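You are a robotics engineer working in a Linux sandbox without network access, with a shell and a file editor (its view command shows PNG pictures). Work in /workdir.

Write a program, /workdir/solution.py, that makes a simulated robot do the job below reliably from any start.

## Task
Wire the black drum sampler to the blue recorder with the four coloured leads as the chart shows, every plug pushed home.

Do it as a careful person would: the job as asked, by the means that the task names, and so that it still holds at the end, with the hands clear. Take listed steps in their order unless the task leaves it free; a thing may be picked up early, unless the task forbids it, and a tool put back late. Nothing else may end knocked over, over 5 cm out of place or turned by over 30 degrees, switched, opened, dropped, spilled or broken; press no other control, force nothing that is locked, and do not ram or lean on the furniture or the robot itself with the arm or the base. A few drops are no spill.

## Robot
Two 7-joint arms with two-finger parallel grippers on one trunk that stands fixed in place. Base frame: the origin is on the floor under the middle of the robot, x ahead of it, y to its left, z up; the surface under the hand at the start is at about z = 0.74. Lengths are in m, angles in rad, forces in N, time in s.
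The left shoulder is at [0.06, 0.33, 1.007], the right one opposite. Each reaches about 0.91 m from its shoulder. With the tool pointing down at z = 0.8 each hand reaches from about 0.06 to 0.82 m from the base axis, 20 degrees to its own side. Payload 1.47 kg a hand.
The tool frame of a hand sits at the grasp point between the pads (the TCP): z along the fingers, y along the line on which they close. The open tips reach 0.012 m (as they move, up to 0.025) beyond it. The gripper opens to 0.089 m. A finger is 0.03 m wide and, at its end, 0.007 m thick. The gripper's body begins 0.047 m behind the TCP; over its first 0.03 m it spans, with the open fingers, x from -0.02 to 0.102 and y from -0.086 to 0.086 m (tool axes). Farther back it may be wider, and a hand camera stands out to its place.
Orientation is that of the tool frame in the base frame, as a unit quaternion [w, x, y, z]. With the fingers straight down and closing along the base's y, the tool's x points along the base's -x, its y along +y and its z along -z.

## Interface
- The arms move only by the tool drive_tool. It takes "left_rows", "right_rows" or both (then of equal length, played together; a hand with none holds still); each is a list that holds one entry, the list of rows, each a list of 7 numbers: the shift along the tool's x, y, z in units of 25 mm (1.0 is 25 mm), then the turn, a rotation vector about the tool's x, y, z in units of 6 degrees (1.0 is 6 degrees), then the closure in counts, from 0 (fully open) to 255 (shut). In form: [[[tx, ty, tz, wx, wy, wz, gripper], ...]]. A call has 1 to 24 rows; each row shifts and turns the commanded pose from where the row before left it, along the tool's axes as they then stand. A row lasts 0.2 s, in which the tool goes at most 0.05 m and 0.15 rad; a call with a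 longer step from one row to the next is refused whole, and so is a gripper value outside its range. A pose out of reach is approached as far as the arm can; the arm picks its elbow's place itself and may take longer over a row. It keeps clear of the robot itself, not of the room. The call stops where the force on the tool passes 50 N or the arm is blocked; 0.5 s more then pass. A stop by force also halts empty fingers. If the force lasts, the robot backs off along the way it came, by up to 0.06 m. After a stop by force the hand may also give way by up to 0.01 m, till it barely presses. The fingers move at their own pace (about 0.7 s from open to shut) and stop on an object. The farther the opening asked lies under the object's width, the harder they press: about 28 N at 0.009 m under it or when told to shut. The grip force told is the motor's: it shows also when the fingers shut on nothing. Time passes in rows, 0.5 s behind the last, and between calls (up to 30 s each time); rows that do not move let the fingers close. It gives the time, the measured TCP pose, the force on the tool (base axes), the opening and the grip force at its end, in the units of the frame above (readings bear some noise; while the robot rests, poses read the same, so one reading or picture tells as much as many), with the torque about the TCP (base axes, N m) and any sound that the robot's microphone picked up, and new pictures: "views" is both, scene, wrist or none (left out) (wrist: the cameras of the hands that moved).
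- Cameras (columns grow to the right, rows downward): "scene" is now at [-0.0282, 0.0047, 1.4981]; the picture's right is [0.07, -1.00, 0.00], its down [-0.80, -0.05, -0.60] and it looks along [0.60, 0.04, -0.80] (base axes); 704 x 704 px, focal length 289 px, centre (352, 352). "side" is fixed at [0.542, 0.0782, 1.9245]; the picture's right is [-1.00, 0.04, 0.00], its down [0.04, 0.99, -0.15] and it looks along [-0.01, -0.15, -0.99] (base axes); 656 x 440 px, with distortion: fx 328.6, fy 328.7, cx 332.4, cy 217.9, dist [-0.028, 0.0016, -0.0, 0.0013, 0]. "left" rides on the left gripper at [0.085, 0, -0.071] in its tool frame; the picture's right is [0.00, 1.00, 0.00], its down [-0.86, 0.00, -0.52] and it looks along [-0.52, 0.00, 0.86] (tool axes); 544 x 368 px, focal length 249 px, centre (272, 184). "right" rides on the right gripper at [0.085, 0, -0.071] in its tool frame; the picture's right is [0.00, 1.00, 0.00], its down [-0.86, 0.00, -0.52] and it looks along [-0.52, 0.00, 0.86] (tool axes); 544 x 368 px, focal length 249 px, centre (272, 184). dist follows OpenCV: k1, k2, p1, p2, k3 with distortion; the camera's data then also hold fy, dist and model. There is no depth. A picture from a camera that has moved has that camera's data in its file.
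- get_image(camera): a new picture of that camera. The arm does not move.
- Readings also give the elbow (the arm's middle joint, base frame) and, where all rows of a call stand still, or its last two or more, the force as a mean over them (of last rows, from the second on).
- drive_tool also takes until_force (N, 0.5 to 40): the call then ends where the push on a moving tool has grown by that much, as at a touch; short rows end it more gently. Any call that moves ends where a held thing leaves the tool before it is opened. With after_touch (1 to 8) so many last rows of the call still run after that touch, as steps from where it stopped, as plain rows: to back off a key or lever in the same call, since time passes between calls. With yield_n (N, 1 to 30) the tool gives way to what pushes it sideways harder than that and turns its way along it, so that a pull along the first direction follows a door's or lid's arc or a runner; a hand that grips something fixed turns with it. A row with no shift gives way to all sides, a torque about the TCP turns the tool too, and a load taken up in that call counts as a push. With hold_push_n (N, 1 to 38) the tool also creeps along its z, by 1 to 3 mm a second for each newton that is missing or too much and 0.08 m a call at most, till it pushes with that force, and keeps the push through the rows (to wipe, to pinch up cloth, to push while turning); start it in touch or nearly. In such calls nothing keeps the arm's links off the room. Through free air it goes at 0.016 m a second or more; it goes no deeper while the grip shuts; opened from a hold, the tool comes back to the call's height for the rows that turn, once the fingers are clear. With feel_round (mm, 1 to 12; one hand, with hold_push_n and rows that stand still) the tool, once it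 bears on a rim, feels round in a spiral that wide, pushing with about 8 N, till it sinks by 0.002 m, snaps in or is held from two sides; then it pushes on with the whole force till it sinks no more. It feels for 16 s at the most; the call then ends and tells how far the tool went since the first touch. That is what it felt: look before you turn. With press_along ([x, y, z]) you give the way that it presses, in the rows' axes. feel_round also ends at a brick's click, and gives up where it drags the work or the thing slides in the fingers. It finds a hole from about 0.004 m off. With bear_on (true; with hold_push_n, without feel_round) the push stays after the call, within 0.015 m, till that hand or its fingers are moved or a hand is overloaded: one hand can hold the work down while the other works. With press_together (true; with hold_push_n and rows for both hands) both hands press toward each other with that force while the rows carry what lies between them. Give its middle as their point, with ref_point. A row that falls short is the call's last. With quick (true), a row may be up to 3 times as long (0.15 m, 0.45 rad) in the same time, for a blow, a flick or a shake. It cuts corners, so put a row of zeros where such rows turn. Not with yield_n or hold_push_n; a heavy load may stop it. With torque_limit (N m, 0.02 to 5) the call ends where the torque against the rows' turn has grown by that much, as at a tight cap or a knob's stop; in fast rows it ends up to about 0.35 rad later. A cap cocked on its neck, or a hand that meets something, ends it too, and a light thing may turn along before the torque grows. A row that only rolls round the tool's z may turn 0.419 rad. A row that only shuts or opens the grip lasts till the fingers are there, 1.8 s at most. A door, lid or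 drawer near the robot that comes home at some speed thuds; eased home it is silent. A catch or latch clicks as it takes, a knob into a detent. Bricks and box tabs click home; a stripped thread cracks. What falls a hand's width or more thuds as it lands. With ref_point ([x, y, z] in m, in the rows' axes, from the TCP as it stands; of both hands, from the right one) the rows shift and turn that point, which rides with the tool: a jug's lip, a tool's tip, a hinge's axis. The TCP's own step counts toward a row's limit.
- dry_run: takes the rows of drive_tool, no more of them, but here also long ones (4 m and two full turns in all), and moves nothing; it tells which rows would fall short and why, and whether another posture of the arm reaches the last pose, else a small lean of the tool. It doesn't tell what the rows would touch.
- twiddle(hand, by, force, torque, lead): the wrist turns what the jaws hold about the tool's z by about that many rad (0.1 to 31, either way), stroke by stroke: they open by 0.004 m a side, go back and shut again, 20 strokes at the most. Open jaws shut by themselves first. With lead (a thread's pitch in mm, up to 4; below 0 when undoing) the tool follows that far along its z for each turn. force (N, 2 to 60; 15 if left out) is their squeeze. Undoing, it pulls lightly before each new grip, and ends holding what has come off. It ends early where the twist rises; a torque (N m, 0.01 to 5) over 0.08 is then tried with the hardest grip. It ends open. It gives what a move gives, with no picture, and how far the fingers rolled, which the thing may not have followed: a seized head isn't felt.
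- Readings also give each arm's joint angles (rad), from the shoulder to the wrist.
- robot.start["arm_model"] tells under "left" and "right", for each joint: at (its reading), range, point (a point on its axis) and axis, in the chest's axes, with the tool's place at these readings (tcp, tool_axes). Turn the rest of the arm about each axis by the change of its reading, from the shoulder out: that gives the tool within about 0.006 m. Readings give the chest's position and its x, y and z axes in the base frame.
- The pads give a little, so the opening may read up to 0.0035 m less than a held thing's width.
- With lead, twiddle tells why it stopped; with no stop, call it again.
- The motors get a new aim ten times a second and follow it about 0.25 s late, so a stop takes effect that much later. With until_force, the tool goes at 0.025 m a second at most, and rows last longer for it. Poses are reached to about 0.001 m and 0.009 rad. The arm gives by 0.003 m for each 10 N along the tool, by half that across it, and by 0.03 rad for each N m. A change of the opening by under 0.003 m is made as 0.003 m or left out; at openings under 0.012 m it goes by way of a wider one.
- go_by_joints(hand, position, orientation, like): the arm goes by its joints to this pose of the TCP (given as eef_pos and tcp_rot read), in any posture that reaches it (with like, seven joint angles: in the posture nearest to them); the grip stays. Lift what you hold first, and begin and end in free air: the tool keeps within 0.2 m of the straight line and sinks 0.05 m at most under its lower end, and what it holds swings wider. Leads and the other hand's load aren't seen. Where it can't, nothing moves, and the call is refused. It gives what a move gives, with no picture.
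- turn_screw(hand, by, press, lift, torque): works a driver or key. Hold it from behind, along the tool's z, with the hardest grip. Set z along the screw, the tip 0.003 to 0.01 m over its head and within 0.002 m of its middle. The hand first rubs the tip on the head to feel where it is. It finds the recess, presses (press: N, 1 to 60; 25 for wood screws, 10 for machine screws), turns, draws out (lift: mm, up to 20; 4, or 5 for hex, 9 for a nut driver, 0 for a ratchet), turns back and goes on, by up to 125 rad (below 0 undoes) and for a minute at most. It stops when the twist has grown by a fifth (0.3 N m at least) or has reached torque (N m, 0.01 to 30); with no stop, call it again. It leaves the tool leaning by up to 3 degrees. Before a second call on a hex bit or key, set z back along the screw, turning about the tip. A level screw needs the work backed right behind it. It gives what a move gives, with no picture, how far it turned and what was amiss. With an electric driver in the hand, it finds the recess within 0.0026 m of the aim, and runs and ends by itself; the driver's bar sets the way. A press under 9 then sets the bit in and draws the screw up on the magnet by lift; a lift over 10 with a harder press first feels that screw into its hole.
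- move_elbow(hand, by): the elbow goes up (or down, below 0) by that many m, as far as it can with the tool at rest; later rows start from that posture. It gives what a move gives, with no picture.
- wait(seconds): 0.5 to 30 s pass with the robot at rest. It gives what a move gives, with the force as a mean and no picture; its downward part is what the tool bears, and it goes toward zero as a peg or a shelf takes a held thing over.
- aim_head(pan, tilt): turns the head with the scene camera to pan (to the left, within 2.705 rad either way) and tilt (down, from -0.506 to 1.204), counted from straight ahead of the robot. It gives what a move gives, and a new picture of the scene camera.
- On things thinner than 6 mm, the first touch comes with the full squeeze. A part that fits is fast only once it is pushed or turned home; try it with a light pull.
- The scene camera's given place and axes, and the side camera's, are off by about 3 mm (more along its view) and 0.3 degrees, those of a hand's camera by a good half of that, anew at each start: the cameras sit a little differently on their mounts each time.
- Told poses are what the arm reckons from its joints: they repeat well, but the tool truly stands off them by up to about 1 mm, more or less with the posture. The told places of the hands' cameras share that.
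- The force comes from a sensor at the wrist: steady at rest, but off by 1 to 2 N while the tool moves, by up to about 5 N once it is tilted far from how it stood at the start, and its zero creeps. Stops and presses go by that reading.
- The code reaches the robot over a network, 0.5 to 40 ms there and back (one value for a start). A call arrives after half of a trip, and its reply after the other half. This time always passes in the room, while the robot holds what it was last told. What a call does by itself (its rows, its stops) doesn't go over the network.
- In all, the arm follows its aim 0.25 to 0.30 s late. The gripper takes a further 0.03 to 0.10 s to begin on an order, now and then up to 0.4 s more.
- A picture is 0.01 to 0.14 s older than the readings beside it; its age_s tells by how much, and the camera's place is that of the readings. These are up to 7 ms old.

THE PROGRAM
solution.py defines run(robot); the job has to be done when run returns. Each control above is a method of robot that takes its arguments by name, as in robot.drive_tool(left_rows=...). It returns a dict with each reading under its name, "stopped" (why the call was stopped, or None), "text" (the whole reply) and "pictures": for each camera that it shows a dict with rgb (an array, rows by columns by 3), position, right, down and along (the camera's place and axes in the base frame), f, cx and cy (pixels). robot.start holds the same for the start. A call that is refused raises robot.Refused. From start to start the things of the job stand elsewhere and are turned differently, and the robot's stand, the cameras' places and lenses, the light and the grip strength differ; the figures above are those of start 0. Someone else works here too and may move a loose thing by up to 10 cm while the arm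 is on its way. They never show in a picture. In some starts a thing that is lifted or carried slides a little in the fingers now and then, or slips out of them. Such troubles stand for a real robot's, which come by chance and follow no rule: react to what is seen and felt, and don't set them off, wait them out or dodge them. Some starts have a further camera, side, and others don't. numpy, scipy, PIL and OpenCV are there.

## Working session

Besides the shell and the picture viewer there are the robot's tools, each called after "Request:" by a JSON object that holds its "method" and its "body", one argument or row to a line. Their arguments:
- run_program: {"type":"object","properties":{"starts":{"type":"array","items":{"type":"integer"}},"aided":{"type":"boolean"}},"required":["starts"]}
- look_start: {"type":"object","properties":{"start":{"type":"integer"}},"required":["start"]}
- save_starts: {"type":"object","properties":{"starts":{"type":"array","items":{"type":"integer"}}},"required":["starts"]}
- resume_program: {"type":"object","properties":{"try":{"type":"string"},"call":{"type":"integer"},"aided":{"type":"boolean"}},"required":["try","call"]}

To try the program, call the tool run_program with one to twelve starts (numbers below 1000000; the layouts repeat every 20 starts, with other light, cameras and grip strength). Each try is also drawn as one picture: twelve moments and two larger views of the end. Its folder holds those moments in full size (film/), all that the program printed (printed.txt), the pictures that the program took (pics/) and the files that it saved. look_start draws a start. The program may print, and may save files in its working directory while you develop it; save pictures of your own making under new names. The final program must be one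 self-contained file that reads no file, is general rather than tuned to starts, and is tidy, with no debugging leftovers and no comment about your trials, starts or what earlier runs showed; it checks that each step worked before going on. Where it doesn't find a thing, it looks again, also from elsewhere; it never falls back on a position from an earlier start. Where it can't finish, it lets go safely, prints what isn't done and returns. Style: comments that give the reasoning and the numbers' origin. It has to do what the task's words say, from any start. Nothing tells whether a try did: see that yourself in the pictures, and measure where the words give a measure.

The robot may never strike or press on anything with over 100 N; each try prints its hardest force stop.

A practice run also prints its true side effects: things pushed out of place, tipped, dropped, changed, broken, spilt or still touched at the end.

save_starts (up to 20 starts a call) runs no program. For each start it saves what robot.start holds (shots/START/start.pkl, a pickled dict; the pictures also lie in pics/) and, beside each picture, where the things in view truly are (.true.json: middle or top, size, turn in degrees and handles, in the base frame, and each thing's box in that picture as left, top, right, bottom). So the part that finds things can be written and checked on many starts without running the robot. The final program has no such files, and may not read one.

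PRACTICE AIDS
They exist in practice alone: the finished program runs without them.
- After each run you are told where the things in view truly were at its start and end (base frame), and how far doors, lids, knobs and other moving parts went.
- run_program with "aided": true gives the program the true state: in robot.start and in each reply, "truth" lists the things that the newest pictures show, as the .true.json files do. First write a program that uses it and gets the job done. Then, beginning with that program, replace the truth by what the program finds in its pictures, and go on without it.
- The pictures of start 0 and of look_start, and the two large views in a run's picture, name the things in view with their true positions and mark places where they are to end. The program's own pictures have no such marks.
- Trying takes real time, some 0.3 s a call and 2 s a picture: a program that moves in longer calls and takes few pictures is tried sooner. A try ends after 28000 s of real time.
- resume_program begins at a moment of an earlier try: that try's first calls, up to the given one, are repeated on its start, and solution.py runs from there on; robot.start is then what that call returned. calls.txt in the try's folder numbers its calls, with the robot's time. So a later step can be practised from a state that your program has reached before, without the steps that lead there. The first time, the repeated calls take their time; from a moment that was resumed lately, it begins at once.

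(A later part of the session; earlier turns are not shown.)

```bash
cd /workdir && cat src/g_plan.py dev.py
```

```text
# ---------------------------------------------------------------------------------------------
# What is known of the table, and the plans that follow from it

GRIP_AT = 0.024          # from the tail; leaves 0.008 between the fingers and the panel at home
PIN_AT = 0.067           # a grip on the pin stays 0.004 off the barrel
CARRY_Z = JACK_Z + 0.032  # a carried plug and the fingertips pass 0.018 over the plugs that are in
READY = 0.010            # between pin and panel when the plug is measured
HOVER = 0.085            # over a grip, for the last look: the fingertips are level with the boxes' tops
LOOK_GAP = 0.034
CLEAR = 0.045            # a cord across the fingers' strips covers 0.11 of them; bare table up to 0.04
DRAW_LIFT = 0.012        # while drawing a plug, the fingertips pass over other cords

# A plan takes hold at a point of a plug or its cord, which runs along yaw there; its path begins with that grip.
Insertion = namedtuple("Insertion", "plug grip point yaw path box roll")
Draw = namedtuple("Draw", "plug grip point yaw path end")
# Where a loose plug may be drawn by; behind is the length of cord between the fingers and the plug.
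Handle = namedtuple("Handle", "behind radius point yaw")


class Grip:
    """How a hand takes a barrel, pin or cord from the table: turned by skew from its line, and pitched."""

    def __init__(self, hand, radius, skew, pitch):
        self.hand, self.radius, self.skew, self.pitch = hand, radius, skew, pitch
        # 6 mm or more to spare on each side, and room for the slant along the finger's 0.03.
        self.gap = max(2 * radius + 0.012, 0.02) + 0.03 * abs(np.tan(skew))

    def pose(self, point, yaw):
        """The fingertips round this point, their lowest corner on the table."""
        rotation = tool_rotation(yaw + self.skew, self.pitch)
        tips = np.array([*point[:2], TABLE_Z + 0.014 * abs(np.sin(self.pitch))])
        return tips - TIP_Z * rotation[:, 2], rotation


class Hold:
    """How a plug sits in the fingers: the tool's pitch against it, and its grip point in the tool's frame."""

    def __init__(self, pitch, pose, point):
        self.pitch = pitch
        self.point = pose[1].T @ (point - pose[0]) * (1, 0, 1)

    def tool(self, point, yaw, roll):
        """The tool's pose that puts the plug's grip point there, the plug level along yaw."""
        rotation = tool_rotation(yaw, self.pitch, roll)
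        return point - rotation @ self.point, rotation

    def plug(self, pose):
        """The plug's tail and its axis with the tool in this pose."""
        forward = pose[1] @ (-np.cos(self.pitch), 0, np.sin(self.pitch))
        return pose[0] + pose[1] @ self.point - GRIP_AT * forward, forward


class Bench:
    """The boxes, the chart's wiring and the plugs, as last seen."""

    def __init__(self, hands):
        self.hands = hands
        self.middle = None    # between the two panels
        self.panels = {}      # by hand and box: each hand goes by what its own camera saw
        self.wiring = None
        self.solids = []      # boxes and chart
        self.loose = []       # plugs on the table
        self.home = set()     # (colour, box) of the plugs that are in

    def jack(self, hand, colour, box):
        """Where this lead's jack is on a box, and the box's yaw."""
        panel = self.panels[hand][box]
        return np.array([*panel.jack(self.wiring[colour][box])[:2], JACK_Z]), panel.yaw

    def open_boxes(self, colour):
        return [box for box in BOXES if (colour, box) not in self.home]

    def anchor(self, colour):
        """The tail of this lead's plug that is in; None if none is."""
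        boxes = [box for box in BOXES if (colour, box) in self.home]
        return self.jack(self.hands[0], colour, boxes[0])[0] - BARREL_END * X if boxes else None

    def plugged(self, cord):
        """The plugs that are in, with this much of their cords, which stand out stiffly at first."""
        return [block(*self.jack(self.hands[0], colour, box), (-BARREL_END - cord, 0), (-0.008, 0.008), (-0.008, 0.008))
                for colour, box in self.home]

    def other_plugs(self, plug):
        return [p.solid() for p in self.loose if p is not plug] + self.plugged(0.025)

    def known(self, colour):
        """The clearest loose plugs of a lead, as many as it should have."""
        return sorted((p for p in self.loose if p.colour == colour), key=lambda p: -p.score)[:len(self.open_boxes(colour))]

    def update(self, hand):
        """Takes a picture and brings the loose plugs up to date with it; returns its map."""
        view = hand.look()
        table = TableMap(view, view.on_level(view.centre, PLUG_Z), 0.64, 0.64,
                         self.solids + self.plugged(0.005) + hand.fingers())
        seen = [plug for plug in table.plugs() if self.open_boxes(plug.colour)]
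        self.loose = seen + [plug for plug in self.loose if self.open_boxes(plug.colour) and not table.shows(plug)
                             and all(np.linalg.norm(plug.middle - new.middle) > 0.02 for new in seen)]
        return table

    def route(self, start, end):
        """From one pose to another, over the boxes and in front of the chart."""
        over = [shifted(p, max(SAFE_Z - p[0][2], 0) * Z) for p in (start, end)]
        if clearance(over, LOOK_GAP, self.solids) < 0.02:
            over[1:1] = [shifted(p, min(self.middle[0] - 0.05 - p[0][0], 0) * X) for p in over]
        return over + [end]

    def fits(self, grip, path, others, room, plug_room=0.0):
        """Whether the hand can go there with so much room to the boxes and the chart, and miss the other plugs."""
        return (all(grip.hand.may_reach(pose) for pose in path)
                and clearance(path, grip.gap, self.solids) > room and clearance(path[:1], grip.gap, others) > plug_room)

    def among_cords(self, colour, point):
        """Whether other leads hang about this place: they spread 0.05 beyond the outermost jacks."""
        return abs(point[1] - self.middle[1]) < 0.215 and any(other != colour for other, _ in self.home)

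    def clutter(self, grip, colour, table, point, yaw, spare=0.0):
        """How much of other leads lies, or hangs, where the fingers come down, or so far to either side."""
        heights = np.arange(0, JACK_Z - PLUG_Z, 0.009) if self.among_cords(colour, point) else [0]
        points = [point + aside * heading(yaw + np.pi / 2) + height * Z for aside in {-spare, 0, spare} for height in heights]
        return table.clutter(colour, np.array(points), yaw + grip.skew, grip.radius + 0.001, grip.gap / 2 + 0.008)

    def edge_room(self, point):
        """How far a point lies inside the table, which ends 0.25 before the panels and 0.47 left of their middle."""
        return min(point[0] - self.middle[0] + 0.25, self.middle[1] + 0.47 - point[1])

    def nearer_first(self, point):
        return sorted(self.hands, key=lambda hand: -hand.side * (point[1] - self.middle[1]))

    def carry_path(self, hand, start, hold, colour, box, roll):
        """From a grip on the table to just before the jack: up, back, across in front of the boxes, down."""
        jack, yaw = self.jack(hand, colour, box)
        ready = jack - (PLUG_LENGTH - GRIP_AT + READY) * heading(yaw)
        # A lead's first plug keeps close to the boxes, lest its loop go over the table's edge and pull
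        # the other plug after it.  The second one crosses with its pin behind the plugs that are in.
        lane = self.middle[0] - (0.09 if len(self.open_boxes(colour)) == 2 else 0.125)
        lifted = shifted(start, (CARRY_Z - PLUG_Z) * Z)
        back = shifted(lifted, min(lane - lifted[0][0], 0) * X)
        over = hold.tool(np.array([lane, ready[1], CARRY_Z]), yaw, roll)
        return [lifted, back, over, hold.tool(ready + 0.015 * Z, yaw, roll), hold.tool(ready, yaw, roll)]

    def insertions(self, plug, box, clutter, spare=0.0, others=None):
        """The ways in which one hand may take a plug by its barrel and push it home, the plainest first."""
        others = self.other_plugs(plug) if others is None else others
        point = plug.at(GRIP_AT)
        ways = sorted(itertools.product((0, 0.2, -0.2, 0.4, -0.4), (0, 0.14, 0.28)), key=lambda w: abs(w[0]) + w[1])
        for hand, (skew, pitch) in itertools.product(self.nearer_first(point), ways):
            grip = Grip(hand, BARREL_R, skew, pitch)
            pose = grip.pose(point, plug.yaw)
            if (not self.fits(grip, [pose, shifted(pose, HOVER * Z)], others, 0.006 + spare)
                    or self.clutter(grip, plug.colour, plug.table, point, plug.yaw, spare) > clutter):
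                continue
            # Leaning toward its own shoulder, a hand reaches farther across.
            for roll in (0.0, -0.25 * hand.side, -0.5 * hand.side):
                path = self.carry_path(hand, pose, Hold(pitch, pose, point), plug.colour, box, roll)
                pushed = shifted(path[-1], (READY + PIN_LENGTH + 0.01) * X)
                if hand.may_reach(pushed) and self.fits(grip, path, [], 0.004):
                    yield Insertion(plug, grip, point, plug.yaw, [pose, *path, pushed], box, roll)
                    break

    def handles(self, plug, clutter):
        """Among other cords only the barrel will do: it is so thick that the fingers pinch nothing else."""
        barrel = Handle(0.0, BARREL_R, plug.at(GRIP_AT), plug.yaw)
        if clutter > CLEAR:
            return [barrel]
        cord = [Handle(length, CORD_R, point, yaw) for length, point, yaw in plug.table.cord(plug.colour, plug.at(0), plug.yaw)]
        return [barrel, Handle(0.0, PIN_R, plug.at(PIN_AT), plug.yaw), *cord]

    def grips(self, plug, handle, clutter):
        """The plainest grips on a handle that have room."""
        _, radius, point, yaw = handle
        skews = (0, 0.35, -0.35, 0.7, -0.7) if radius == CORD_R else (0, 0.35, -0.35)
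        # Close to a box, the gripper's body has to lean away from it.
        grips = (Grip(hand, radius, skew + flip, pitch) for pitches in ((0, 0.14), (-0.4, 0.4))
                 for skew, flip, pitch, hand in itertools.product(skews, (0, np.pi), pitches, self.nearer_first(point)))
        others = self.other_plugs(plug)
        roomy = (grip for grip in grips if self.clutter(grip, plug.colour, plug.table, point, yaw) <= clutter
                 and self.fits(grip, [grip.pose(point, yaw)], others, 0.008))
        return list(itertools.islice(roomy, 8)) if self.edge_room(point) > FINGER_HALF else []

    def leeway(self, colour, handle):
        """How far a handle may go from the lead's plug that is in, with 0.06 of cord left for its bends."""
        return max(CORD_LENGTH - handle.behind - 0.06, np.linalg.norm(handle.point - self.anchor(colour)))

    def drawing(self, plug, handle, grips, shift, turn):
        """The plan, if there is one, in which one of these grips moves the handle so."""
        _, _, point, yaw = handle
        # Cords that lie on the table are passed just over them, those that hang at carrying height.
        high = any(self.among_cords(plug.colour, point + part * shift) for part in (0, 0.5, 1))
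        lift = (CARRY_Z - PLUG_Z if high else DRAW_LIFT) * Z
        for grip in grips:
            start, end = grip.pose(point, yaw), grip.pose(point + shift, yaw + turn)
            path = [start, shifted(start, lift), shifted(end, lift), end, shifted(end, HOVER * Z)]
            if self.fits(grip, path, [], 0.006) and clearance(path, grip.gap, self.plugged(0.0)) > 0:
                yield Draw(plug, grip, point, yaw, path, plug.moved(point, shift, turn).middle)
                break

    def draws(self, plug, box, clutter):
        """The ways to draw a plug to where it can be taken; short ways, and grips close to the plug, first.

        The cord is stiff and the plug slides easily, so it goes along much as if it were fixed to the
        fingers.  That holds for any way within 0.05 of the plug, and for a pull up to 0.2 from it.
        """
        others, anchor = self.other_plugs(plug), self.anchor(plug.colour)
        options = []
        for handle in self.handles(plug, clutter):
            near = handle.behind < 0.05
            grips = self.grips(plug, handle, clutter) if handle.behind < 0.2 else []
            # A pull is better than a push.
            pull = bearing(handle.point - plug.middle) if handle.behind else plug.yaw
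            options += [(length + 0.5 * handle.behind + 0.07 * abs(turn) + 0.02 * abs(way),
                         handle, grips, length * heading(pull + way), turn)
                        for length in (0.04, 0.07, 0.1, 0.14, 0.18, 0.23) if grips
                        for way in (np.arange(-5, 7) * np.pi / 6 if near else np.arange(-2, 3) * 0.3)
                        for turn in ((0, 0.8, -0.8, 1.6, -1.6) if near else (0,))]
        # The plug's new place is only a guess, so it should have room to spare.
        for spare, (_, handle, grips, shift, turn) in itertools.product((0.018, 0.006), sorted(options, key=lambda o: o[0])):
            drawn, end = plug.moved(handle.point, shift, turn), handle.point + shift
            # Nothing comes within 0.05 of the table's edge, or gets farther out than the leads lie.
            if (min(map(self.edge_room, (end, drawn.at(0), drawn.at(BARREL_END)))) < 0.05
                    or abs(drawn.middle[1] - self.middle[1]) > 0.42
                    or anchor is not None and np.linalg.norm(end - anchor) > self.leeway(plug.colour, handle)):
                continue
            swept = np.array([plug.moved(handle.point, part * shift, part * turn).at(along)
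                              for part in np.linspace(0.2, 1, 9) for along in np.linspace(0, PLUG_LENGTH, 5)])
            if (all(solid.distance(swept) > 0 for solid in self.solids + others)
                    and any(self.insertions(drawn, box, CLEAR, spare, others))):
                yield from self.drawing(plug, handle, grips, shift, turn)

    def hauls(self, plug, box, clutter):
        """The ways to pull a lead toward the open table beside the boxes, however its plug may then lie.

        With one plug in, the cord is also followed from that end; so the loose one needn't be seen.
        """
        colour, anchor = plug.colour, self.anchor(plug.colour)
        handles = self.handles(plug, clutter) if plug.score else []
        if anchor is not None:
            # The first 0.15 of it hang in the air.
            handles += [Handle(CORD_LENGTH - length, CORD_R, point, yaw)
                        for length, point, yaw in plug.table.cord(colour, anchor, 0.0) if length > 0.15]
        side = np.sign((plug.middle if anchor is None else anchor)[1] - self.middle[1])
        spot = np.array([self.middle[0] - 0.09, self.middle[1] + 0.36 * side, PLUG_Z])
        for handle in sorted(handles, key=lambda handle: handle.behind):
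            end = spot
            if anchor is not None:
                end = anchor + (spot - anchor) * min(self.leeway(colour, handle) / np.linalg.norm(spot - anchor), 1)
            shift, grips = (end - handle.point) * (1, 1, 0), self.grips(plug, handle, min(clutter, CLEAR) if handle.behind else clutter)
            for turn in np.clip(-plug.yaw, -1.6, 1.6) * np.array([1, 0.5, 0] if handle.behind < 0.05 else [0]):
                if np.linalg.norm(shift) + 0.07 * abs(turn) > 0.05:
                    yield from self.drawing(plug, handle, grips, shift, turn)




# ---- development hooks
import pickle as _pk
np.set_printoptions(precision=3, suppress=True, linewidth=200)
_S = {"truth": None, "t": 0, "n": 0, "rec": [], "calls": 0}
_LOG = open("log.txt", "w")
def log(*a):
    print("%6.1f #%d" % (_S["t"], _S["calls"]), *a, file=_LOG, flush=True)
def _true_plugs(colour):
    return [t for t in _S["truth"] or [] if t["name"] == colour + " plug"]
def check_plug(plug):
    T = _true_plugs(plug.colour)
    if T:
        t = min(T, key=lambda t: np.linalg.norm(t["centre"] - plug.at(0.038))); e = plug.at(0.038) - t["centre"]
        log("  seen-true along %.1f across %.1f z %.1f yaw %.1f tilt %d score %.2f" % (e @ heading(plug.yaw) * 1e3, np.cross(heading(plug.yaw), e)[2] * 1e3, e[2] * 1e3, np.degrees(wrap(plug.yaw - np.radians(t["yaw"] + 90))), t["tilt"], plug.score))
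def record(hand, what, hold, colour, view):
    tail, fw = hold.plug(hand.pose); p = tail + 0.038 * fw
    T = _true_plugs(colour)
    t = min(T, key=lambda t: np.linalg.norm(t["centre"] - p)) if T else None
    if t: log("  ", what, "true", t["centre"], "true-model", ((t["centre"] - p) * 1000).round(1), "yaw", t["yaw"] + 90, "tilt", t["tilt"], "gap", hand.gap)
    _S["n"] += 1
    _pk.dump(dict(pic=_S["pic"][hand.name], what=what, pose=hand.pose, gap=hand.gap, colour=colour, true=t, pitch=hold.pitch, point=hold.point), open("rec%02d_%s.pkl" % (_S["n"], what), "wb"))
class _Spy:
    def __init__(s, r): s._r = r; s.start = r.start; s.Refused = r.Refused
    def __getattr__(s, k):
        f = getattr(s._r, k)
        def call(**kw):
            r = f(**kw); _S["calls"] += 1
            if r.get("truth"): _S["truth"] = r["truth"]
            if r.get("pictures"): _S["pic"] = r["pictures"]
            _S["t"] = r.get("time_s", _S["t"])
            for line in r["text"].split("\n"):
                if line.startswith("heard") or "out of reach" in line or "fall short" in line or "left the" in line: log("   >", k, line[:200])
            if r.get("stopped") and "as much as was asked" not in r["stopped"]: log("   > STOP", r["stopped"][:200])
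            return r
        return call
_run = run
def run(robot):
    _run(_Spy(robot)); log("END")
import os as _os
log(_os.getcwd())
_work_on = Job.work_on
def _saving(self, colour):
    b = self.bench
    _pk.dump(dict(panels={h.name: {k: (*p.middle, p.yaw) for k, p in v.items()} for h, v in b.panels.items()}, wiring=b.wiring, middle=b.middle,
                  solids=[s.corners for s in b.solids], home=b.home, seated={k: (h.name, p) for k, (h, p) in self.seated.items()},
                  last_seen=self.last_seen, setbacks=self.setbacks, hands=[(h.resting, h.closure) for h in self.hands]), open("state%04d.pkl" % _S["calls"], "wb"))
    _work_on(self, colour)
Job.work_on = _saving
def _restore(job, path):
    d = _pk.load(open(path, "rb")); b = job.bench; H = {h.name: h for h in job.hands}
    b.panels = {H[n]: {k: Panel(*p) for k, p in v.items()} for n, v in d["panels"].items()}
    b.wiring, b.middle, b.home, b.solids = d["wiring"], d["middle"], d["home"], [Solid(c) for c in d["solids"]]
    job.seated = {k: (H[n], p) for k, (n, p) in d["seated"].items()}; job.last_seen, job.setbacks = d["last_seen"], d["setbacks"]
    for h, (r, c) in zip(job.hands, d["hands"]): h.resting, h.closure = r, c
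```

```bash
cd /workdir && sed -n 1,290p src/h_job.py
```

```text
# ---------------------------------------------------------------------------------------------
# The job

SNAG = 8             # ends a carry; the force reads up to 2 N off in motion, and more as the tool leans
MOST_PUSH = 42       # plugs of this kind take 9 to 25 N; the robot itself stops at 50 N
MOST_SETBACKS = 14   # for one lead


class Job:
    def __init__(self, robot):
        self.robot = robot
        self.hands = [Hand(robot, "left"), Hand(robot, "right")]
        self.bench = Bench(self.hands)
        self.setbacks = dict.fromkeys(COLOURS, 0)
        self.last_seen = {}      # by colour: where to begin looking for a plug
        self.draws = 0           # since a plug was last carried
        self.failed = []         # plans whose grip went wrong
        self.missed = []         # plugs that didn't show from close by
        self.seated = {}         # by (colour, box): the hand that put the plug in, and its pose for a plug at home

    # -- moving about

    def use(self, hand):
        """Only one hand is over the table at a time."""
        for other in self.hands:
            if other is not hand:
                other.go_to_rest()

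    def travel(self, hand, pose):
        self.use(hand)
        hand.move(*self.bench.route(hand.pose, pose))

    def can_go(self, hand, *path):
        """Whether a hand reaches these poses; if not from its present posture, then from its rest."""
        self.use(hand)
        while not hand.reaches(self.bench.route(hand.pose, path[0]) + list(path[1:])):
            if hand.resting:
                return False
            hand.go_to_rest()
        return True

    def visit(self, hand, pose):
        """Goes to a pose to look from; False if the hand can't."""
        if not self.can_go(hand, pose):
            return False
        try:
            self.travel(hand, pose)
        except Trouble:
            return False
        return True

    def look_down(self, hand, spot, height, turn=0.0):
        """Brings a hand over a spot.  Its picture then shows about 0.1 before and behind it, clear of the fingers."""
        spot = np.array([*spot[:2], height])
        yaw = hand.side * (max(hand.side * bearing(spot - hand.shoulder), 0) + turn)
        # Where the hand can't get over the spot, it looks at it from farther back.
        for pitch, back in ((-0.15, 0.0), (0.15, 0.08), (0.35, 0.16)):
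            pose = spot - back * heading(yaw), tool_rotation(yaw, pitch)
            if hand.may_reach(pose) and clearance([pose], LOOK_GAP, self.bench.solids) > 0.03 and self.visit(hand, pose):
                hand.open_to(LOOK_GAP)
                return True
        return False

    # -- the boxes and the chart

    def locate_boxes(self):
        for pan, tilt in ((0.0, 0.85), (-0.4, 0.85), (0.4, 0.85), (0.0, 0.6), (0.0, 1.1)):
            recorder = find_recorder(View(self.robot.aim_head(pan=pan, tilt=tilt)["pictures"]["scene"]))
            if recorder is not None:
                return recorder + BOX_SPACING / 2 * Y
        raise Trouble("the recorder was not found")

    def measure_panels(self, hand):
        """Fits both panels to two or more of this hand's pictures; returns the writing on them."""
        bench = self.bench
        sightings = {box: [] for box in BOXES}
        places = (0.09, 0.07, 0.115), (0.09, -0.07, 0.115), (0.12, 0.11, 0.13), (0.12, -0.11, 0.13), (0.07, 0.0, 0.10)
        for back, aside, up in places:
            if all(sightings.values()) and len({view for seen in sightings.values() for view, _ in seen}) >= 2:
                break
            if self.visit(hand, (bench.middle + (-back, hand.side * aside, up), tool_rotation(0, 0.35))):
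                view = hand.look()
                for box, pixels in find_jack_rows(view, bench.middle).items():
                    sightings[box].append((view, pixels))
        if not all(sightings.values()):
            raise Trouble("the jacks were not found")
        panels = bench.panels[hand] = {box: fit_panel(seen) for box, seen in sightings.items()}
        bench.middle = np.mean([panel.middle for panel in panels.values()], axis=0)
        return {box: panel_labels(min((view for view, _ in sightings[box]),
                                      key=lambda view: abs(view.position[1] - panel.middle[1])), panel)
                for box, panel in panels.items()}

    def survey(self):
        bench = self.bench
        for hand in self.hands:
            hand.go_to_rest()
        bench.middle = self.locate_boxes()
        writings = [self.measure_panels(hand) for hand in self.hands[::-1]]
        # The chart stands behind the sampler; the hand looks over the box's top.
        places = (0.10, 0.0, 0.295, 0.75), (0.07, -0.05, 0.25, 0.85), (0.14, 0.05, 0.25, 0.9), (0.14, -0.1, 0.3, 0.75)
        for hand, (back, aside, up, pitch) in itertools.product(self.hands, places):
            sampler = bench.panels[hand]["sampler"]
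            if not self.visit(hand, (sampler.middle + (-back, aside, up), tool_rotation(0, pitch))):
                continue
            view = hand.look()
            for labels in writings[::-1]:
                chart = read_chart(view, sampler.middle + (0.215, 0, 0.12), labels)
                if chart:
                    bench.wiring, bars = chart
                    bench.solids = [*map(box_solid, bench.panels[hand].values()), chart_solid(bars, sampler.yaw)]
                    return
        raise Trouble("the chart could not be read")

    # -- finding plugs

    def search(self, hand, spot, height=0.98, turn=0.0):
        """Looks for plugs round a spot; returns the picture's map, or None."""
        return self.bench.update(hand) if self.look_down(hand, spot, height, turn) else None

    def find(self, colour):
        """The loose plugs of a lead.  Looks round for them, the second time from lower down and askew."""
        bench = self.bench
        likely = self.last_seen.get(colour, bench.middle)
        looks = [(bench.nearer_first(likely)[0], likely)] if colour in self.last_seen else []
        for hand in bench.nearer_first(likely):
            spots = [bench.middle + (x, hand.side * y, 0)
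                     for x, y in ((-0.14, 0.17), (-0.10, 0.38), (0.05, 0.27), (0.15, 0.38), (-0.14, 0.0))]
            looks += [(hand, spot) for spot in sorted(spots, key=lambda spot: np.linalg.norm(spot - likely))]
        for count, ((height, turn), (hand, spot)) in enumerate(itertools.product(((0.98, 0.0), (0.92, 0.7)), looks)):
            # After three looks one plug will do: its hidden mate may well come out when it is moved.
            if len(bench.known(colour)) >= (len(bench.open_boxes(colour)) if count < 3 else 1):
                break
            self.search(hand, spot, height, turn)
        if bench.known(colour):
            return bench.known(colour)
        # The plug is buried, or hangs over the table's edge.  Its cord has to do, from the other end on.
        self.setbacks[colour] += 2
        anchor = bench.anchor(colour)
        table = None if anchor is None else self.search(bench.nearer_first(anchor)[0], anchor - 0.08 * X)
        if table is None:
            raise Trouble("no plug was found")
        return [Plug(colour, anchor - 0.15 * X, np.pi, table)]

    def look_closely(self, plan):
        """Goes over a planned grip and looks again: things get moved, and cords drag each other along.

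        Returns the point to grip and the tool's pose for it.
        """
        bench, grip, colour = self.bench, plan.grip, plan.plug.colour
        self.travel(grip.hand, shifted(plan.path[0], HOVER * Z))
        grip.hand.open_to(LOOK_GAP)
        table = bench.update(grip.hand)
        self.last_seen[colour] = plan.plug.middle
        bench.loose = [p for p in bench.loose if p is not plan.plug]
        if grip.radius == CORD_R:
            point, yaw, others = table.cord_near(colour, plan.point, plan.yaw), plan.yaw, []
        else:
            plug = next((p for p in bench.loose if p.table is table and p.colour == colour
                         and np.linalg.norm(p.middle - plan.plug.middle) < 0.02 and abs(wrap(p.yaw - plan.yaw)) < 0.25), None)
            if plug is None:
                # Glare may hide a plug from this one place.  Found there anew from elsewhere, it is there.
                again = any(np.linalg.norm(plan.plug.middle - p.middle) < 0.008 for p in self.missed)
                self.missed.append(plan.plug)
                if not again or plan.plug.score < 0.6:
                    raise Moved
                plug = plan.plug
            check_plug(plug)
            point, yaw, others = plug.at(PIN_AT if grip.radius == PIN_R else GRIP_AT), plug.yaw, bench.other_plugs(plug)
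        # Less room is asked than in planning, so that a millimetre doesn't upset the plan.
        if point is None or not bench.fits(grip, [grip.pose(point, yaw)], others, 0.002, -0.004):
            raise Moved
        planned = bench.clutter(grip, colour, plan.plug.table, plan.point, plan.yaw)
        log("  clutter", round(planned, 3), round(bench.clutter(grip, colour, table, point, yaw), 3))
        if planned <= CLEAR < bench.clutter(grip, colour, table, point, yaw) - 0.02:
            self.failed.append(plan)
            raise Moved
        # From here on, both plugs of the lead get moved.
        bench.loose = [p for p in bench.loose if p.colour != colour]
        return point, grip.pose(point, yaw)

    # -- gripping

    def pinch(self, grip, pose, highest):
        """Comes down round something, feels for the table and shuts the fingers just over it.

        They may come to stand this high at most.  Returns how high they stood.
        """
        hand = grip.hand
        hand.open_to(grip.gap)
        hand.move(shifted(pose, HOVER * Z), shifted(pose, 0.021 * Z), step=0.02)
        hand.settle(shifted(pose, 0.021 * Z))
        hand.feel(-0.016 * Z, 3, 0.004)
        if not hand.stopped:
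            hand.feel(-0.012 * Z, 2.5, 0.0008)
        felt = hand.pose[0][2] - pose[0][2]
        log("  felt table at", round(felt * 1000, 1), bool(hand.stopped))
        if not hand.stopped or felt > highest:
            raise Trouble("the fingers did not get down to the table")
        hand.move(shifted(hand.pose, grip.radius / 7 * Z))
        hand.open_to(0.0)
        return felt

    def let_go(self, hand):
        """Opens no more than it must, and rises.  A cord that has caught on a finger gets slack to drop off."""
        if hand.closure == 255:
            hand.open_to(max(hand.gap + 0.01, 0.024))
        for gap in (0.05, 0.01, 0.07):
            if hand.pose[0][2] < SAFE_Z:
                hand.feel((SAFE_Z + 0.002 - hand.pose[0][2]) * Z, SNAG, 0.01)
            if hand.pose[0][2] >= SAFE_Z:
                break
            log("  HOOKED", hand.pose[0], hand.force)
            hand.feel((-0.02, np.clip(self.bench.middle[1] - hand.pose[0][1], -0.03, 0.03), -0.02), 5, 0.01)
            hand.open_to(gap)

    def put_back(self, hand, trail):
        """Lays a held plug down where it was taken from, going back the way it came."""
        for pose in trail[::-1]:
            if not hand.empty():
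                hand.drive(hand.rows([pose], 0.02, 0.12), until_force=SNAG)
                if hand.stopped:
                    break
        if not hand.empty():
            hand.feel((trail[0][0][2] - 0.002 - hand.pose[0][2]) * Z, 3, 0.004)

    # -- drawing a plug into the open

    def draw_out(self, plan):
        hand = plan.grip.hand
        _, pose = self.look_closely(plan)
        self.failed.append(plan)
        # For this it will do if a finger stands on another cord.
        self.pinch(plan.grip, pose, 0.007)
        log("  draw gap", hand.gap)
        if hand.empty():
            raise Trouble("the fingers shut on nothing")
        offset = hand.pose[0] - plan.path[0][0]
        hand.drive(hand.rows([shifted(pose, offset) for pose in plan.path[1:3]], 0.02, 0.1), until_force=5)
        log("  drawn", bool(hand.stopped), hand.gap, "expect", plan.end[:2] - self.bench.middle[:2])
        if not hand.stopped:
            self.failed.clear()
            self.last_seen[plan.plug.colour] = plan.end
        hand.feel((pose[0][2] + 0.004 - hand.pose[0][2]) * Z, 3, 0.004)
        self.let_go(hand)

    # -- putting a plug in

    def aim(self, hand, hold, colour, jack, yaw):
        """Checks in a picture how the plug sits in the fingers, and sets its pin before the ring."""
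        view, (tail, forward), aside = hand.look(), hold.plug(hand.pose), hand.pose[1][:, 1]
        seen = measure_plug(view, tail, forward, aside, colour)
        ring = ring_over_pin(view, jack, yaw)
        record(hand, "ready", hold, colour, view)
        log("  aim", None if seen is None else (np.array(seen) * 1000).round(1), None if ring is None else ((ring - jack) * 1000).round(1))
        # The camera's own error makes up to 5 mm of stretch, and 3 mm of slide.
        if seen is None or abs(seen[1]) > 0.007:
            # If fresh grips look no better, the light is to blame: touch and the snap have to do.
            if self.setbacks[colour] >= 3:
                return
            raise Trouble("the plug doesn't sit straight in the fingers")
        slide, _, offset = seen
        hold.point += (slide - np.clip(slide, -0.003, 0.003)) * forward @ hand.pose[1]
        if ring is not None:
            # Plug and ring lie in one picture, so the camera's error drops out of their distance.
            error = (ring - tail - PLUG_LENGTH * forward) @ aside - offset
            log("  correction", round(error * 1000, 1))
            hand.settle(shifted(hand.pose, np.clip(error, -0.004, 0.004) * aside))

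    def press(self, hand, way, done, unloaded):
        """Pushes in short steps till the plug snaps home; or else, at the most push or when done(push)
        says so, eases off again.  Tells whether it snapped.

        The arm bends under the push and would wedge the pin, so each step also gives way to the
        load across the jack, at about the arm's own 3 N a millimetre.
        """
        def push():
            return (unloaded - hand.force) @ way

        def step(length):
            across = hand.force - unloaded + push() * way
            log("      push %.1f" % push(), across.round(1), (hand.pose[0] * 1000).round(1))
            return hand.drive(hand.rows([shifted(hand.pose, length * way + across / 3000)], 0.002, 1))

        for _ in range(25):
            if push() > MOST_PUSH or done(push()):
                break
            if step(0.003):
                # On till the barrel bears on the panel; at that stop the hand gives way by itself.
                hand.feel(0.012 * way, 6, 0.0015)
                return True
```

```bash
cd /workdir && sed -n 291,560p src/h_job.py
```

```text
        for _ in range(10):
            if push() > 4:
                step(-0.004)
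        return False

    def push_in(self, hand, hold, jack, yaw):
        """Pushes the held plug into its jack; tells whether it snapped home."""
        way, ready, unloaded = heading(yaw), hand.pose, hand.force

        def depth():
            tail, forward = hold.plug(hand.pose)
            return (tail + PLUG_LENGTH * forward - jack) @ way

        def done(push):
            # The depth is good to 4 mm, and the first 17 mm of a jack take under 8 N.  At 6 mm past
            # home the fingers have slid along the barrel and are about to meet the panel.
            return (push > 12 and depth() < 0.007) or depth() > PIN_LENGTH + 0.006

        hand.feel((READY + 0.012) * way, 5, 0.002)
        snapped = self.press(hand, way, done, unloaded)
        if not snapped and depth() < 0.007:
            log("  FEEL ROUND", round(depth() * 1000, 1))
            snapped = hand.drive([[0, 0, 0, 0, 0, 0, hand.closure]] * 4, hold_push_n=10, feel_round=4,
                                 press_along=(hand.pose[1].T @ way).tolist()) or self.press(hand, way, done, unloaded)
        log("  pushed", snapped, round(depth() * 1000, 1))
        if not snapped and depth() < 0.014:
            hand.move(ready, step=0.005)
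            raise Trouble("the pin did not find the jack")
        return snapped

    def withdraw(self, hand):
        """Leaves a plug in its jack: opens less than the jacks' pitch allows, and backs away."""
        hand.open_to(0.024)
        hand.move(shifted(hand.pose, -0.035 * hand.pose[1][:, 2]), step=0.02)

    def put_in(self, plan):
        bench, hand, colour = self.bench, plan.grip.hand, plan.plug.colour
        point, pose = self.look_closely(plan)
        self.failed.append(plan)
        # The arm's reckoning is good to 1 mm; a cord under a finger makes 4 mm.
        felt = self.pinch(plan.grip, pose, 0.0025)
        log("  gap", hand.gap)
        if not hand.holds_barrel():
            raise Trouble("the fingers did not shut on the barrel alone")
        self.draws, self.failed, self.missed = 0, [], []
        hold = Hold(plan.grip.pitch, hand.pose, np.array([*point[:2], PLUG_Z + felt]))
        jack, yaw = bench.jack(hand, colour, plan.box)
        trail = [hand.pose]
        try:
            for pose in bench.carry_path(hand, hand.pose, hold, colour, plan.box, plan.roll):
                hand.move(pose, until_force=SNAG)
                trail.append(pose)
                if not hand.holds_barrel():
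                    raise Trouble("the plug has slipped")
            hand.settle(trail[-1])
            self.aim(hand, hold, colour, jack, yaw)
            ready = hand.pose
            snapped = self.push_in(hand, hold, jack, yaw)
        except Trouble:
            if hand.empty():
                self.last_seen[colour] = hand.pose[0]
            self.put_back(hand, trail)
            raise
        bench.home.add((colour, plan.box))
        # The cord draws the other plug back with it, about as far as the panels.
        self.last_seen[colour] = np.array([min(point[0], bench.middle[0]), point[1], PLUG_Z])
        self.seated[colour, plan.box] = hand, shifted(ready, (READY + PIN_LENGTH) * heading(yaw))
        self.withdraw(hand)
        if not snapped:
            self.press_home(colour, plan.box, 0.008)

    # -- making sure

    def press_home(self, colour, box, out):
        """Presses a plug that stands out by about so much.  The fingers shut on its relief and bear on
        the barrel's shoulder, so nothing rests on their friction."""
        bench, (hand, home) = self.bench, self.seated[colour, box]
        way = heading(bench.jack(hand, colour, box)[1])
        behind = GRIP_AT - RELIEF_END + FINGER_HALF
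        pose = shifted(home, -(behind + out + 0.003) * way)
        above = shifted(pose, -0.04 * pose[1][:, 2])
        self.travel(hand, above)
        hand.open_to(0.024)
        hand.settle(above)
        hand.move(pose, until_force=5)
        hand.open_to(0.0)
        for _ in range(2):
            if hand.holds_barrel():
                hand.open_to(0.024)
                hand.move(shifted(hand.pose, -0.012 * way), step=0.005)
                hand.open_to(0.0)
        log("  PRESS HOME", colour, box, out, "gap", hand.gap)
        if hand.empty():
            bench.home.remove((colour, box))
            self.last_seen[colour] = pose[0]
            raise Trouble("the plug has come out of its jack")

        def short():
            return (home[0] - hand.pose[0]) @ way - behind

        # The fingers' place at home is known to 5 mm; farther on they would be riding up the barrel.
        unloaded = hand.force
        hand.feel((short() + 0.006) * way, 5, 0.002)
        stuck = not self.press(hand, way, lambda _: short() < -0.006, unloaded) and short() > 0.006
        log("  pressed", short())
        self.withdraw(hand)
        if stuck:
            raise Trouble("the plug would not go home")

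    def doubtful(self, hand, box):
        """The plugs of a box that aren't seen to be home, with how far they seem to stand out."""
        bench = self.bench
        unsure = {colour: 0.004 for colour in COLOURS if (colour, box) in bench.home}
        colours = list(unsure)
        for height, turn in ((0.93, 0.0), (0.95, 0.4)):
            if not unsure or not self.look_down(hand, bench.panels[hand][box].middle, height, turn):
                continue
            view, out = hand.look(), {}
            for colour in colours:
                jack, yaw = bench.jack(hand, colour, box)
                seen = measure_plug(view, jack - BARREL_END * heading(yaw), heading(yaw), heading(yaw + np.pi / 2), colour)
                if seen is not None:
                    # Of the two edges that are measured, the one that looks worse.
                    out[colour] = abs(seen[1]) / 2 - seen[0]
            # The camera's error, up to 3 mm, is the same for all plugs in the picture.
            bias = np.clip(np.quantile(list(out.values()) or [0], 0.34, method="lower"), -0.003, 0.003)
            log("inspect", box, {c[0]: round(float(v) * 1000, 1) for c, v in out.items()})
            unsure.update({colour: out[colour] - bias for colour in unsure if colour in out})
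            # Plugs that are home differ by up to 2 mm in this measure.
            unsure = {colour: far for colour, far in unsure.items() if far > 0.0022}
        return unsure

    # -- the order of things

    def next_plugs(self, colour):
        """The lead's loose plugs, the one to be handled first in front; and the box for it.

        The inner plug goes first, to the nearer box.  The other one then stays out on the open
        table, away from the cords that hang before the boxes.  But a plug that its cord could pull
        over the table's edge doesn't wait, and one that lies among hanging cords does.
        """
        bench = self.bench
        plugs, boxes = self.find(colour), bench.open_boxes(colour)
        side = np.sign(np.mean([p.middle[1] for p in plugs]) - bench.middle[1])
        plugs.sort(key=lambda p: (min(bench.edge_room(p.at(-0.08)), 0.0), bench.among_cords(colour, p.middle),
                                  side * p.middle[1]), reverse=self.draws % 6 >= 3)
        return plugs, boxes[0] if side > 0 else boxes[-1]

    def choose(self, plugs, box):
        """The best plan that hasn't failed already and is in reach; or None."""
        bench = self.bench
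        kinds = [[(bench.insertions, CLEAR), (bench.draws, CLEAR)], [(bench.draws, 1)]]
        # Hauling is for when a second look has shown nothing better.
        if self.setbacks[plugs[0].colour] >= 1:
            kinds += [[(bench.hauls, CLEAR)], [(bench.hauls, 1)], [(bench.insertions, 1)]]
        # What still looks like clutter after four draws may be only glare.
        if self.draws % 5 == 4:
            kinds[0].insert(1, (bench.insertions, 1))
        ways = [(plug, plans, clutter) for kind in kinds for plug in plugs for plans, clutter in kind
                if plug.score or plans == bench.hauls]
        for plug, plans, clutter in ways:
            untried = (plan for plan in plans(plug, box, clutter)
                       if not any(type(plan) is type(f) and np.linalg.norm(plan.point - f.point) < 0.012 for f in self.failed))
            for plan in itertools.islice(untried, 20):
                if self.can_go(plan.grip.hand, shifted(plan.path[0], HOVER * Z), *plan.path):
                    log(plug.colour, box, type(plan).__name__, plans.__name__[0], clutter, plan.grip.hand.name, "at", plug.middle[:2] - bench.middle[:2], round(plug.yaw, 2), "skew", round(plan.grip.skew, 2), "pitch", plan.grip.pitch, "along %.3f" % ((plan.point - plug.at(0)) @ heading(plug.yaw)), getattr(plan, "roll", ""))
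                    return plan
                log("  dry run fails")
        return None

    def work_on(self, colour):
        """One step with a lead: puts a plug in, or draws it to where that can be done."""
        plugs, box = self.next_plugs(colour)
        plan = self.choose(plugs, box)
        if isinstance(plan, Insertion):
            self.put_in(plan)
            plan.grip.hand.go_to_rest()
        elif plan:
            self.draws += 1
            self.setbacks[colour] += 0.4
            self.draw_out(plan)
        else:
            # Fingers or a box may have hidden its cord: another look, each time from another side.
            plug = plugs[0]
            self.bench.loose = [p for p in self.bench.loose if p is not plug]
            self.last_seen[colour], self.failed = plug.middle, []
            self.search(self.bench.nearer_first(plug.middle)[0], plug.at(-0.04), 0.95, 0.6 * (int(self.setbacks[colour]) % 3))
            raise Trouble("no way was found to take the plug")

    def next_lead(self):
        """A half-done lead first, lest its plug be buried; then from the front and the inside, so that
        no lead is drawn through another."""
        bench = self.bench

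        def rank(colour):
            places = [plug.middle for plug in bench.known(colour)] or [self.last_seen.get(colour, (np.inf, 0))]
            return (self.setbacks[colour] // (MOST_SETBACKS / 2), len(bench.open_boxes(colour)),
                    np.mean([place[0] + abs(place[1] - bench.middle[1]) for place in places]))

        return min((c for c in COLOURS if bench.open_boxes(c) and self.setbacks[c] < MOST_SETBACKS), key=rank, default=None)

    def recover(self):
        for hand in self.hands:
            if not hand.resting:
                self.let_go(hand)
                hand.go_to_rest()

    def wire(self):
        while colour := self.next_lead():
            try:
                self.work_on(colour)
            except Moved:
                log("  moved")
                self.setbacks[colour] += 0.3
            except Trouble as trouble:
                print(f"{colour} lead: {trouble}; trying again")
                log("TROUBLE", colour, trouble)
                self.setbacks[colour] += 1
                self.recover()

    def make_sure(self):
        """A tug on a cord may have drawn a plug out again, so those that aren't seen to be home get
        pressed.  Returns the plugs for which that failed."""
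        failed = []
        for hand, box in zip(self.hands, BOXES):
            for colour, out in self.doubtful(hand, box).items():
                try:
                    self.press_home(colour, box, out)
                except Trouble as trouble:
                    print(f"{colour} plug at the {box}: {trouble}")
                    log("TROUBLE", colour, box, trouble)
                    failed.append((colour, box))
                    self.recover()
        return failed

    def run(self):
        bench, unsure = self.bench, []
        try:
            self.survey()
            for hand, x in itertools.product(self.hands, (-0.07, 0.13)):
                self.search(hand, bench.middle + (x, hand.side * 0.33, 0))
            self.last_seen = {plug.colour: plug.middle for plug in bench.loose}
            log("known", [len(bench.known(c)) for c in COLOURS])
            for _ in range(3):
                self.wire()
                unsure = self.make_sure()
                if not unsure:
                    break
        except (Trouble, self.robot.Refused) as trouble:
            print(trouble)
            self.recover()
        for hand in self.hands:
            hand.go_to_rest()
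        for colour, box in itertools.product(COLOURS, BOXES):
            if (colour, box) not in bench.home:
                print(f"Not done: the {colour} lead is not in the {box}.")
            elif (colour, box) in unsure:
                print(f"Not sure: the {colour} plug may not be home in the {box}.")


def run(robot):
    Job(robot).run()
```

```bash
cd /workdir && cat brief.sh; for s in 40 42 43 47 48; do echo "=== $s"; grep -vE "push [0-9-]" runs/025_start$s/log.txt | grep -B4 -A4 -E "FEEL|PRESS|HOOK|pushed False|TROUBLE" | cut -c1-190; done
```

```text
#!/bin/bash
grep -E "Insertion|Draw|drawn|draw gap|TROUBLE|moved|felt table at [2-9]|felt table at [0-9][0-9]|STOP|dry run|FEEL|pushed F|gap 0.01[0-25-9]|known|END|reseat|RESEAT|$2" runs/$1/log.txt | sed -e 's/np.float64//; s/array//g; s/Insertion/Ins/; s/TROUBLE \([a-z]*\) /TROUBLE /; s/ 0.045//; s/skew 0 pitch 0 //' | cut -c1-150
=== 40
  52.8 #41 green sampler Draw d 0.045 left at [0.025 0.234] 0.33 skew 0.35 pitch -0.4 along 0.067 
  56.2 #43   clutter 0.029 0.029
  63.7 #47   felt table at 0.7 True
  65.7 #49   draw gap 0.0
  65.7 #49 TROUBLE green the fingers shut on nothing
  82.3 #58 green sampler Draw d 0.045 left at [0.029 0.221] 0.6 skew -0.7 pitch 0.14 along -0.032 
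  87.3 #60   clutter 0.013 0.031
  95.0 #64   felt table at -1.0 True
  97.0 #66   draw gap 0.0042
=== 42
 271.6 #188   felt table at 1.3 True
 273.6 #190   gap 0.0141
 301.4 #198   aim [-5.3 -2.9 -1. ] [-0.  0. -4.]
 301.4 #198   correction 0.6
 309.8 #206   FEEL ROUND 2.2
 312.9 #207    > STOP stopped in row 4 (left hand): it sank and bears again, or is held from two sides; the commanded pose is now the measured one
 319.5 #214    > drive_tool heard: snap
 320.7 #215   pushed True 26.1
 328.9 #220 white recorder Draw d 0.045 right at [ 0.127 -0.236] -0.1 skew 0.35 pitch 0 along 0.067 
=== 43
 426.9 #273   clutter 0.0 0.0
 436.4 #280   felt table at 0.6 True
 438.0 #282   gap 0.0137
 462.0 #291   aim None [-0.   0.2  0.3]
 485.7 #298 TROUBLE white the plug doesn't sit straight in the fingers
 501.0 #307 white recorder Insertion i 0.045 right at [ 0.015 -0.354] -0.04 skew 0.2 pitch 0.14 along 0.024 0.0
 503.3 #309   clutter 0.0 0.0
 510.0 #315   felt table at 8.5 True
 510.0 #315 TROUBLE white the fingers did not get down to the table
 525.4 #323 white recorder Draw d 0.045 right at [ 0.014 -0.353] -0.05 skew 0.35 pitch 0.4 along 0.024 
 528.5 #325   clutter 0.0 0.0
 533.8 #329   felt table at 7.1 True
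 533.8 #329 TROUBLE white the fingers did not get down to the table
 546.6 #337 white recorder Draw d 0.045 right at [ 0.014 -0.354] -0.05 skew 0 pitch 0 along 0.067 
 549.5 #339   clutter 0.0 0.0
 558.2 #345   felt table at 0.7 True
 560.1 #347   draw gap 0.0064
=== 47
 151.8 #107   felt table at 0.4 True
 153.5 #109   gap 0.0135
 187.3 #115   aim [-1.   0.3 -1.2] [-0.  -0.5  0.6]
 187.3 #115   correction 0.4
 193.9 #120   FEEL ROUND 5.2
 200.0 #121    > STOP stopped in row 4 (left hand): it sank and bears again, or is held from two sides; the commanded pose is now the measured one
 211.8 #133    > drive_tool heard: snap
 213.1 #134   pushed True 30.5
 220.3 #139 yellow recorder Insertion i 0.045 right at [ 0.    -0.226] 0.11 skew 0.2 pitch 0.14 along 0.024 0.0
--
 323.4 #203   clutter 0.002 0.001
 330.6 #207   felt table at 0.5 True
 332.3 #209   gap 0.0139
 359.9 #218   aim [-2.6 -1.5  2.5] None
 366.4 #223   FEEL ROUND 5.7
 369.7 #224    > STOP stopped in row 4 (right hand): it sank and bears again, or is held from two sides; the commanded pose is now the measured one
 377.5 #232    > drive_tool heard: snap
 378.9 #233   pushed True 30.2
 389.2 #242 white recorder Insertion i 0.045 right at [ 0.145 -0.31 ] -0.24 skew 0 pitch 0 along 0.024 0.0
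--
 457.8 #283   clutter 0.0 0.0
 464.8 #287   felt table at 0.6 True
 466.8 #289   gap 0.0139
 497.5 #298   aim [-2.6 -2.   1.8] None
 504.0 #303   FEEL ROUND 5.2
 507.4 #304    > STOP stopped in row 4 (right hand): it sank and bears again, or is held from two sides; the commanded pose is now the measured one
 516.3 #313    > drive_tool heard: snap
 517.5 #314   pushed True 30.5
 524.8 #319 red sampler Insertion i 0.045 left at [0.132 0.386] 0.49 skew 0 pitch 0.28 along 0.024 0.0
=== 48
  48.3 #39 red sampler Draw d 0.045 right at [-0.051  0.264] -0.0 skew 0 pitch 0 along -0.080 
  54.2 #41   clutter 0.03 0.051
  61.7 #46   felt table at 4.1 True
  63.4 #48   draw gap 0.0
  63.4 #48 TROUBLE red the fingers shut on nothing
  71.7 #51    > drive_tool right hand out of reach, approached as far as the arm can: row 3 (row 3: the arm is stretched; short by 0.02 m and 0.0 rad)
  78.2 #56 red sampler Insertion i 0.045 left at [-0.053  0.321] 0.03 skew 0 pitch 0 along 0.024 0.0
  82.0 #58   clutter 0.029 0.052
  88.6 #62   felt table at 3.1 True
  88.6 #62 TROUBLE red the fingers did not get down to the table
 101.0 #70 red sampler Draw d 0.045 left at [-0.053  0.321] 0.02 skew 0 pitch 0 along 0.024 
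 105.4 #72   clutter 0.018 0.13
 105.4 #72   moved
 105.4 #73 red sampler Draw d 0.045 left at [-0.052  0.32 ] 0.01 skew 0 pitch 0 along -0.032 
--
 235.2 #156   felt table at 1.0 True
 236.9 #158   gap 0.0136
 249.8 #164   aim [-1.5  0.1  1.6] [ 0.  -0.   0.7]
 249.8 #164   correction -1.5
 256.3 #169   FEEL ROUND 4.9
 259.6 #170    > STOP stopped in row 4 (left hand): it sank and bears again, or is held from two sides; the commanded pose is now the measured one
 267.2 #178    > drive_tool heard: snap
 268.4 #179   pushed True 31.8
 276.9 #188 red recorder Insertion i 0.045 left at [-0.069  0.396] 0.49 skew 0 pitch 0 along 0.024 0.0
--
 395.2 #252   pushed True 31.1
 405.2 #261 white sampler Insertion i 0.045 right at [ 0.007 -0.391] -0.44 skew -0.4 pitch 0 along 0.024 0.0
 408.7 #263   clutter 0.045 0.032
 415.3 #267   felt table at 3.5 True
 415.3 #267 TROUBLE white the fingers did not get down to the table
 428.0 #275 white sampler Draw d 0.045 right at [ 0.006 -0.39 ] -0.43 skew 0 pitch 0 along -0.032 
 431.8 #277   clutter 0.0 0.0
 441.2 #284   felt table at 0.8 True
 443.2 #286   draw gap 0.0041
```

```bash
cd /workdir && cat t_aim.py; ls runs/025_start43 | head -50; python3 t_aim.py tmp/m.png 025_start43:07 025_start43:08 025_start43:09 025_start43:10 2>&1 | tail
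```

```text
"""t_aim.py out run:rec ... : the straightened strips of the aim pictures"""
import pickle, glob, sys
exec(''.join(open(f).read() for f in sorted(glob.glob('src/[a-e]_*.py'))))
ims=[]
for a in sys.argv[2:]:
    run,n=a.split(':')
    d=pickle.load(open(f'runs/{run}/rec{int(n):02d}_ready.pkl','rb'))
    v=View(d['pic']); p,R=d['pose']; aside=R[:,1]; fw=R@[-np.cos(d['pitch']),0,np.sin(d['pitch'])]
    tail=p+R@d['point']-0.024*fw
    r=measure_plug(v,tail,fw,aside,d['colour'])
    print(a,d['colour'],None if r is None else (np.array(r)*1000).round(1), d['gap'])
    step=0.00025
    along, across = np.arange(-0.02, 0.09, step), np.arange(-0.016, 0.016, step)
    rgb = v.sample(tail + along[None, :, None] * fw + across[:, None, None] * aside)
    paint=np.log(np.maximum(rgb @ PAINT[d['colour']], 0) + 25)
    pi=np.repeat(((paint-np.log(25))/2.2*255)[...,None],3,2)
    im=np.vstack([rgb,pi]).clip(0,255).astype(np.uint8)
    for s in (0,0.047): cv2.line(im,(int((s+0.02)/step),120),(int((s+0.02)/step),136),(255,0,255),1)
    raw=d['pic']['rgb'][::-1,::-1][60:316,150:394]
    im=np.hstack([raw,im]).copy(); cv2.putText(im,a,(3,15),0,.5,(255,0,255),1)
    ims.append(im)
if len(ims)%2: ims.append(ims[0]*0)
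cv2.imwrite(sys.argv[1],np.vstack([np.hstack(ims[i:i+2]) for i in range(0,len(ims),2)])[...,::-1])
calls.txt
film
film.png
log.txt
pics
printed.txt
rec01_ready.pkl
rec02_ready.pkl
rec03_ready.pkl
rec04_ready.pkl
rec05_ready.pkl
rec06_ready.pkl
rec07_ready.pkl
rec08_ready.pkl
rec09_ready.pkl
solution.py
state0038.pkl
state0075.pkl
state0110.pkl
state0148.pkl
state0186.pkl
state0224.pkl
state0269.pkl
state0302.pkl
state0318.pkl
state0332.pkl
state0351.pkl
state0394.pkl
025_start43:07 white None 0.0137
025_start43:08 white [ 0.   7.7 -2.7] 0.0137
025_start43:09 white None 0.0137
Traceback (most recent call last):
  File "/workdir/t_aim.py", line 7, in <module>
    d=pickle.load(open(f'runs/{run}/rec{int(n):02d}_ready.pkl','rb'))
                  ~~~~^^^^^^^^^^^^^^^^^^^^^^^^^^^^^^^^^^^^^^^^^^^^^^
FileNotFoundError: [Errno 2] No such file or directory: 'runs/025_start43/rec10_ready.pkl'
```

```bash
cd /workdir && python3 t_aim.py tmp/m.png 025_start43:07 025_start43:08 025_start43:09 025_start43:04 025_start47:04 025_start47:05; grep -vE "push [0-9-]" runs/025_start43/log.txt | sed -n '/#282/,$p' | cut -c1-170
```

```text
025_start43:07 white None 0.0137
025_start43:08 white [ 0.   7.7 -2.7] 0.0137
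025_start43:09 white None 0.0137
025_start43:04 green [-2.8 -1.5  1.6] 0.0137
025_start47:04 yellow [-2.6 -1.5  2.5] 0.0135
025_start47:05 white [-2.6 -2.   2.5] 0.0135
 438.0 #282   gap 0.0137
 462.0 #291   aim None [-0.   0.2  0.3]
 485.7 #298 TROUBLE white the plug doesn't sit straight in the fingers
 501.0 #307 white recorder Insertion i 0.045 right at [ 0.015 -0.354] -0.04 skew 0.2 pitch 0.14 along 0.024 0.0
 503.3 #309   clutter 0.0 0.0
 510.0 #315   felt table at 8.5 True
 510.0 #315 TROUBLE white the fingers did not get down to the table
 525.4 #323 white recorder Draw d 0.045 right at [ 0.014 -0.353] -0.05 skew 0.35 pitch 0.4 along 0.024 
 528.5 #325   clutter 0.0 0.0
 533.8 #329   felt table at 7.1 True
 533.8 #329 TROUBLE white the fingers did not get down to the table
 546.6 #337 white recorder Draw d 0.045 right at [ 0.014 -0.354] -0.05 skew 0 pitch 0 along 0.067 
 549.5 #339   clutter 0.0 0.0
 558.2 #345   felt table at 0.7 True
 560.1 #347   draw gap 0.0064
 562.7 #348   drawn False 0.0059 expect [ 0.054 -0.356]
 573.3 #356 white recorder Insertion i 0.045 right at [ 0.052 -0.358] -0.1 skew 0 pitch 0 along 0.024 0.0
 575.4 #358   clutter 0.0 0.0
 584.6 #365   felt table at 0.4 True
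 586.3 #367   gap 0.014
 611.2 #375   aim [ 0.   7.7 -2.7] [0. 0. 0.]
 625.9 #389    > drive_tool heard: snap
 627.2 #390   pushed True 32.5
 636.6 #399 white sampler Insertion i 0.045 right at [-0.04  -0.386] -0.77 skew 0 pitch 0 along 0.024 0.0
 639.7 #401   clutter 0.0 0.0
 648.5 #408   felt table at 0.8 True
 650.2 #410   gap 0.014
 681.0 #419   aim None [-0.   0.2  0. ]
 694.7 #432    > drive_tool heard: snap
 696.0 #433   pushed True 32.3
 708.7 #441 inspect sampler {'r': -0.3, 'y': 0.6, 'g': -0.0, 'w': -0.0}
 717.3 #447 inspect recorder {'r': -2.1, 'y': -1.8, 'g': -2.1, 'w': -1.8}
 721.9 #449 END
```

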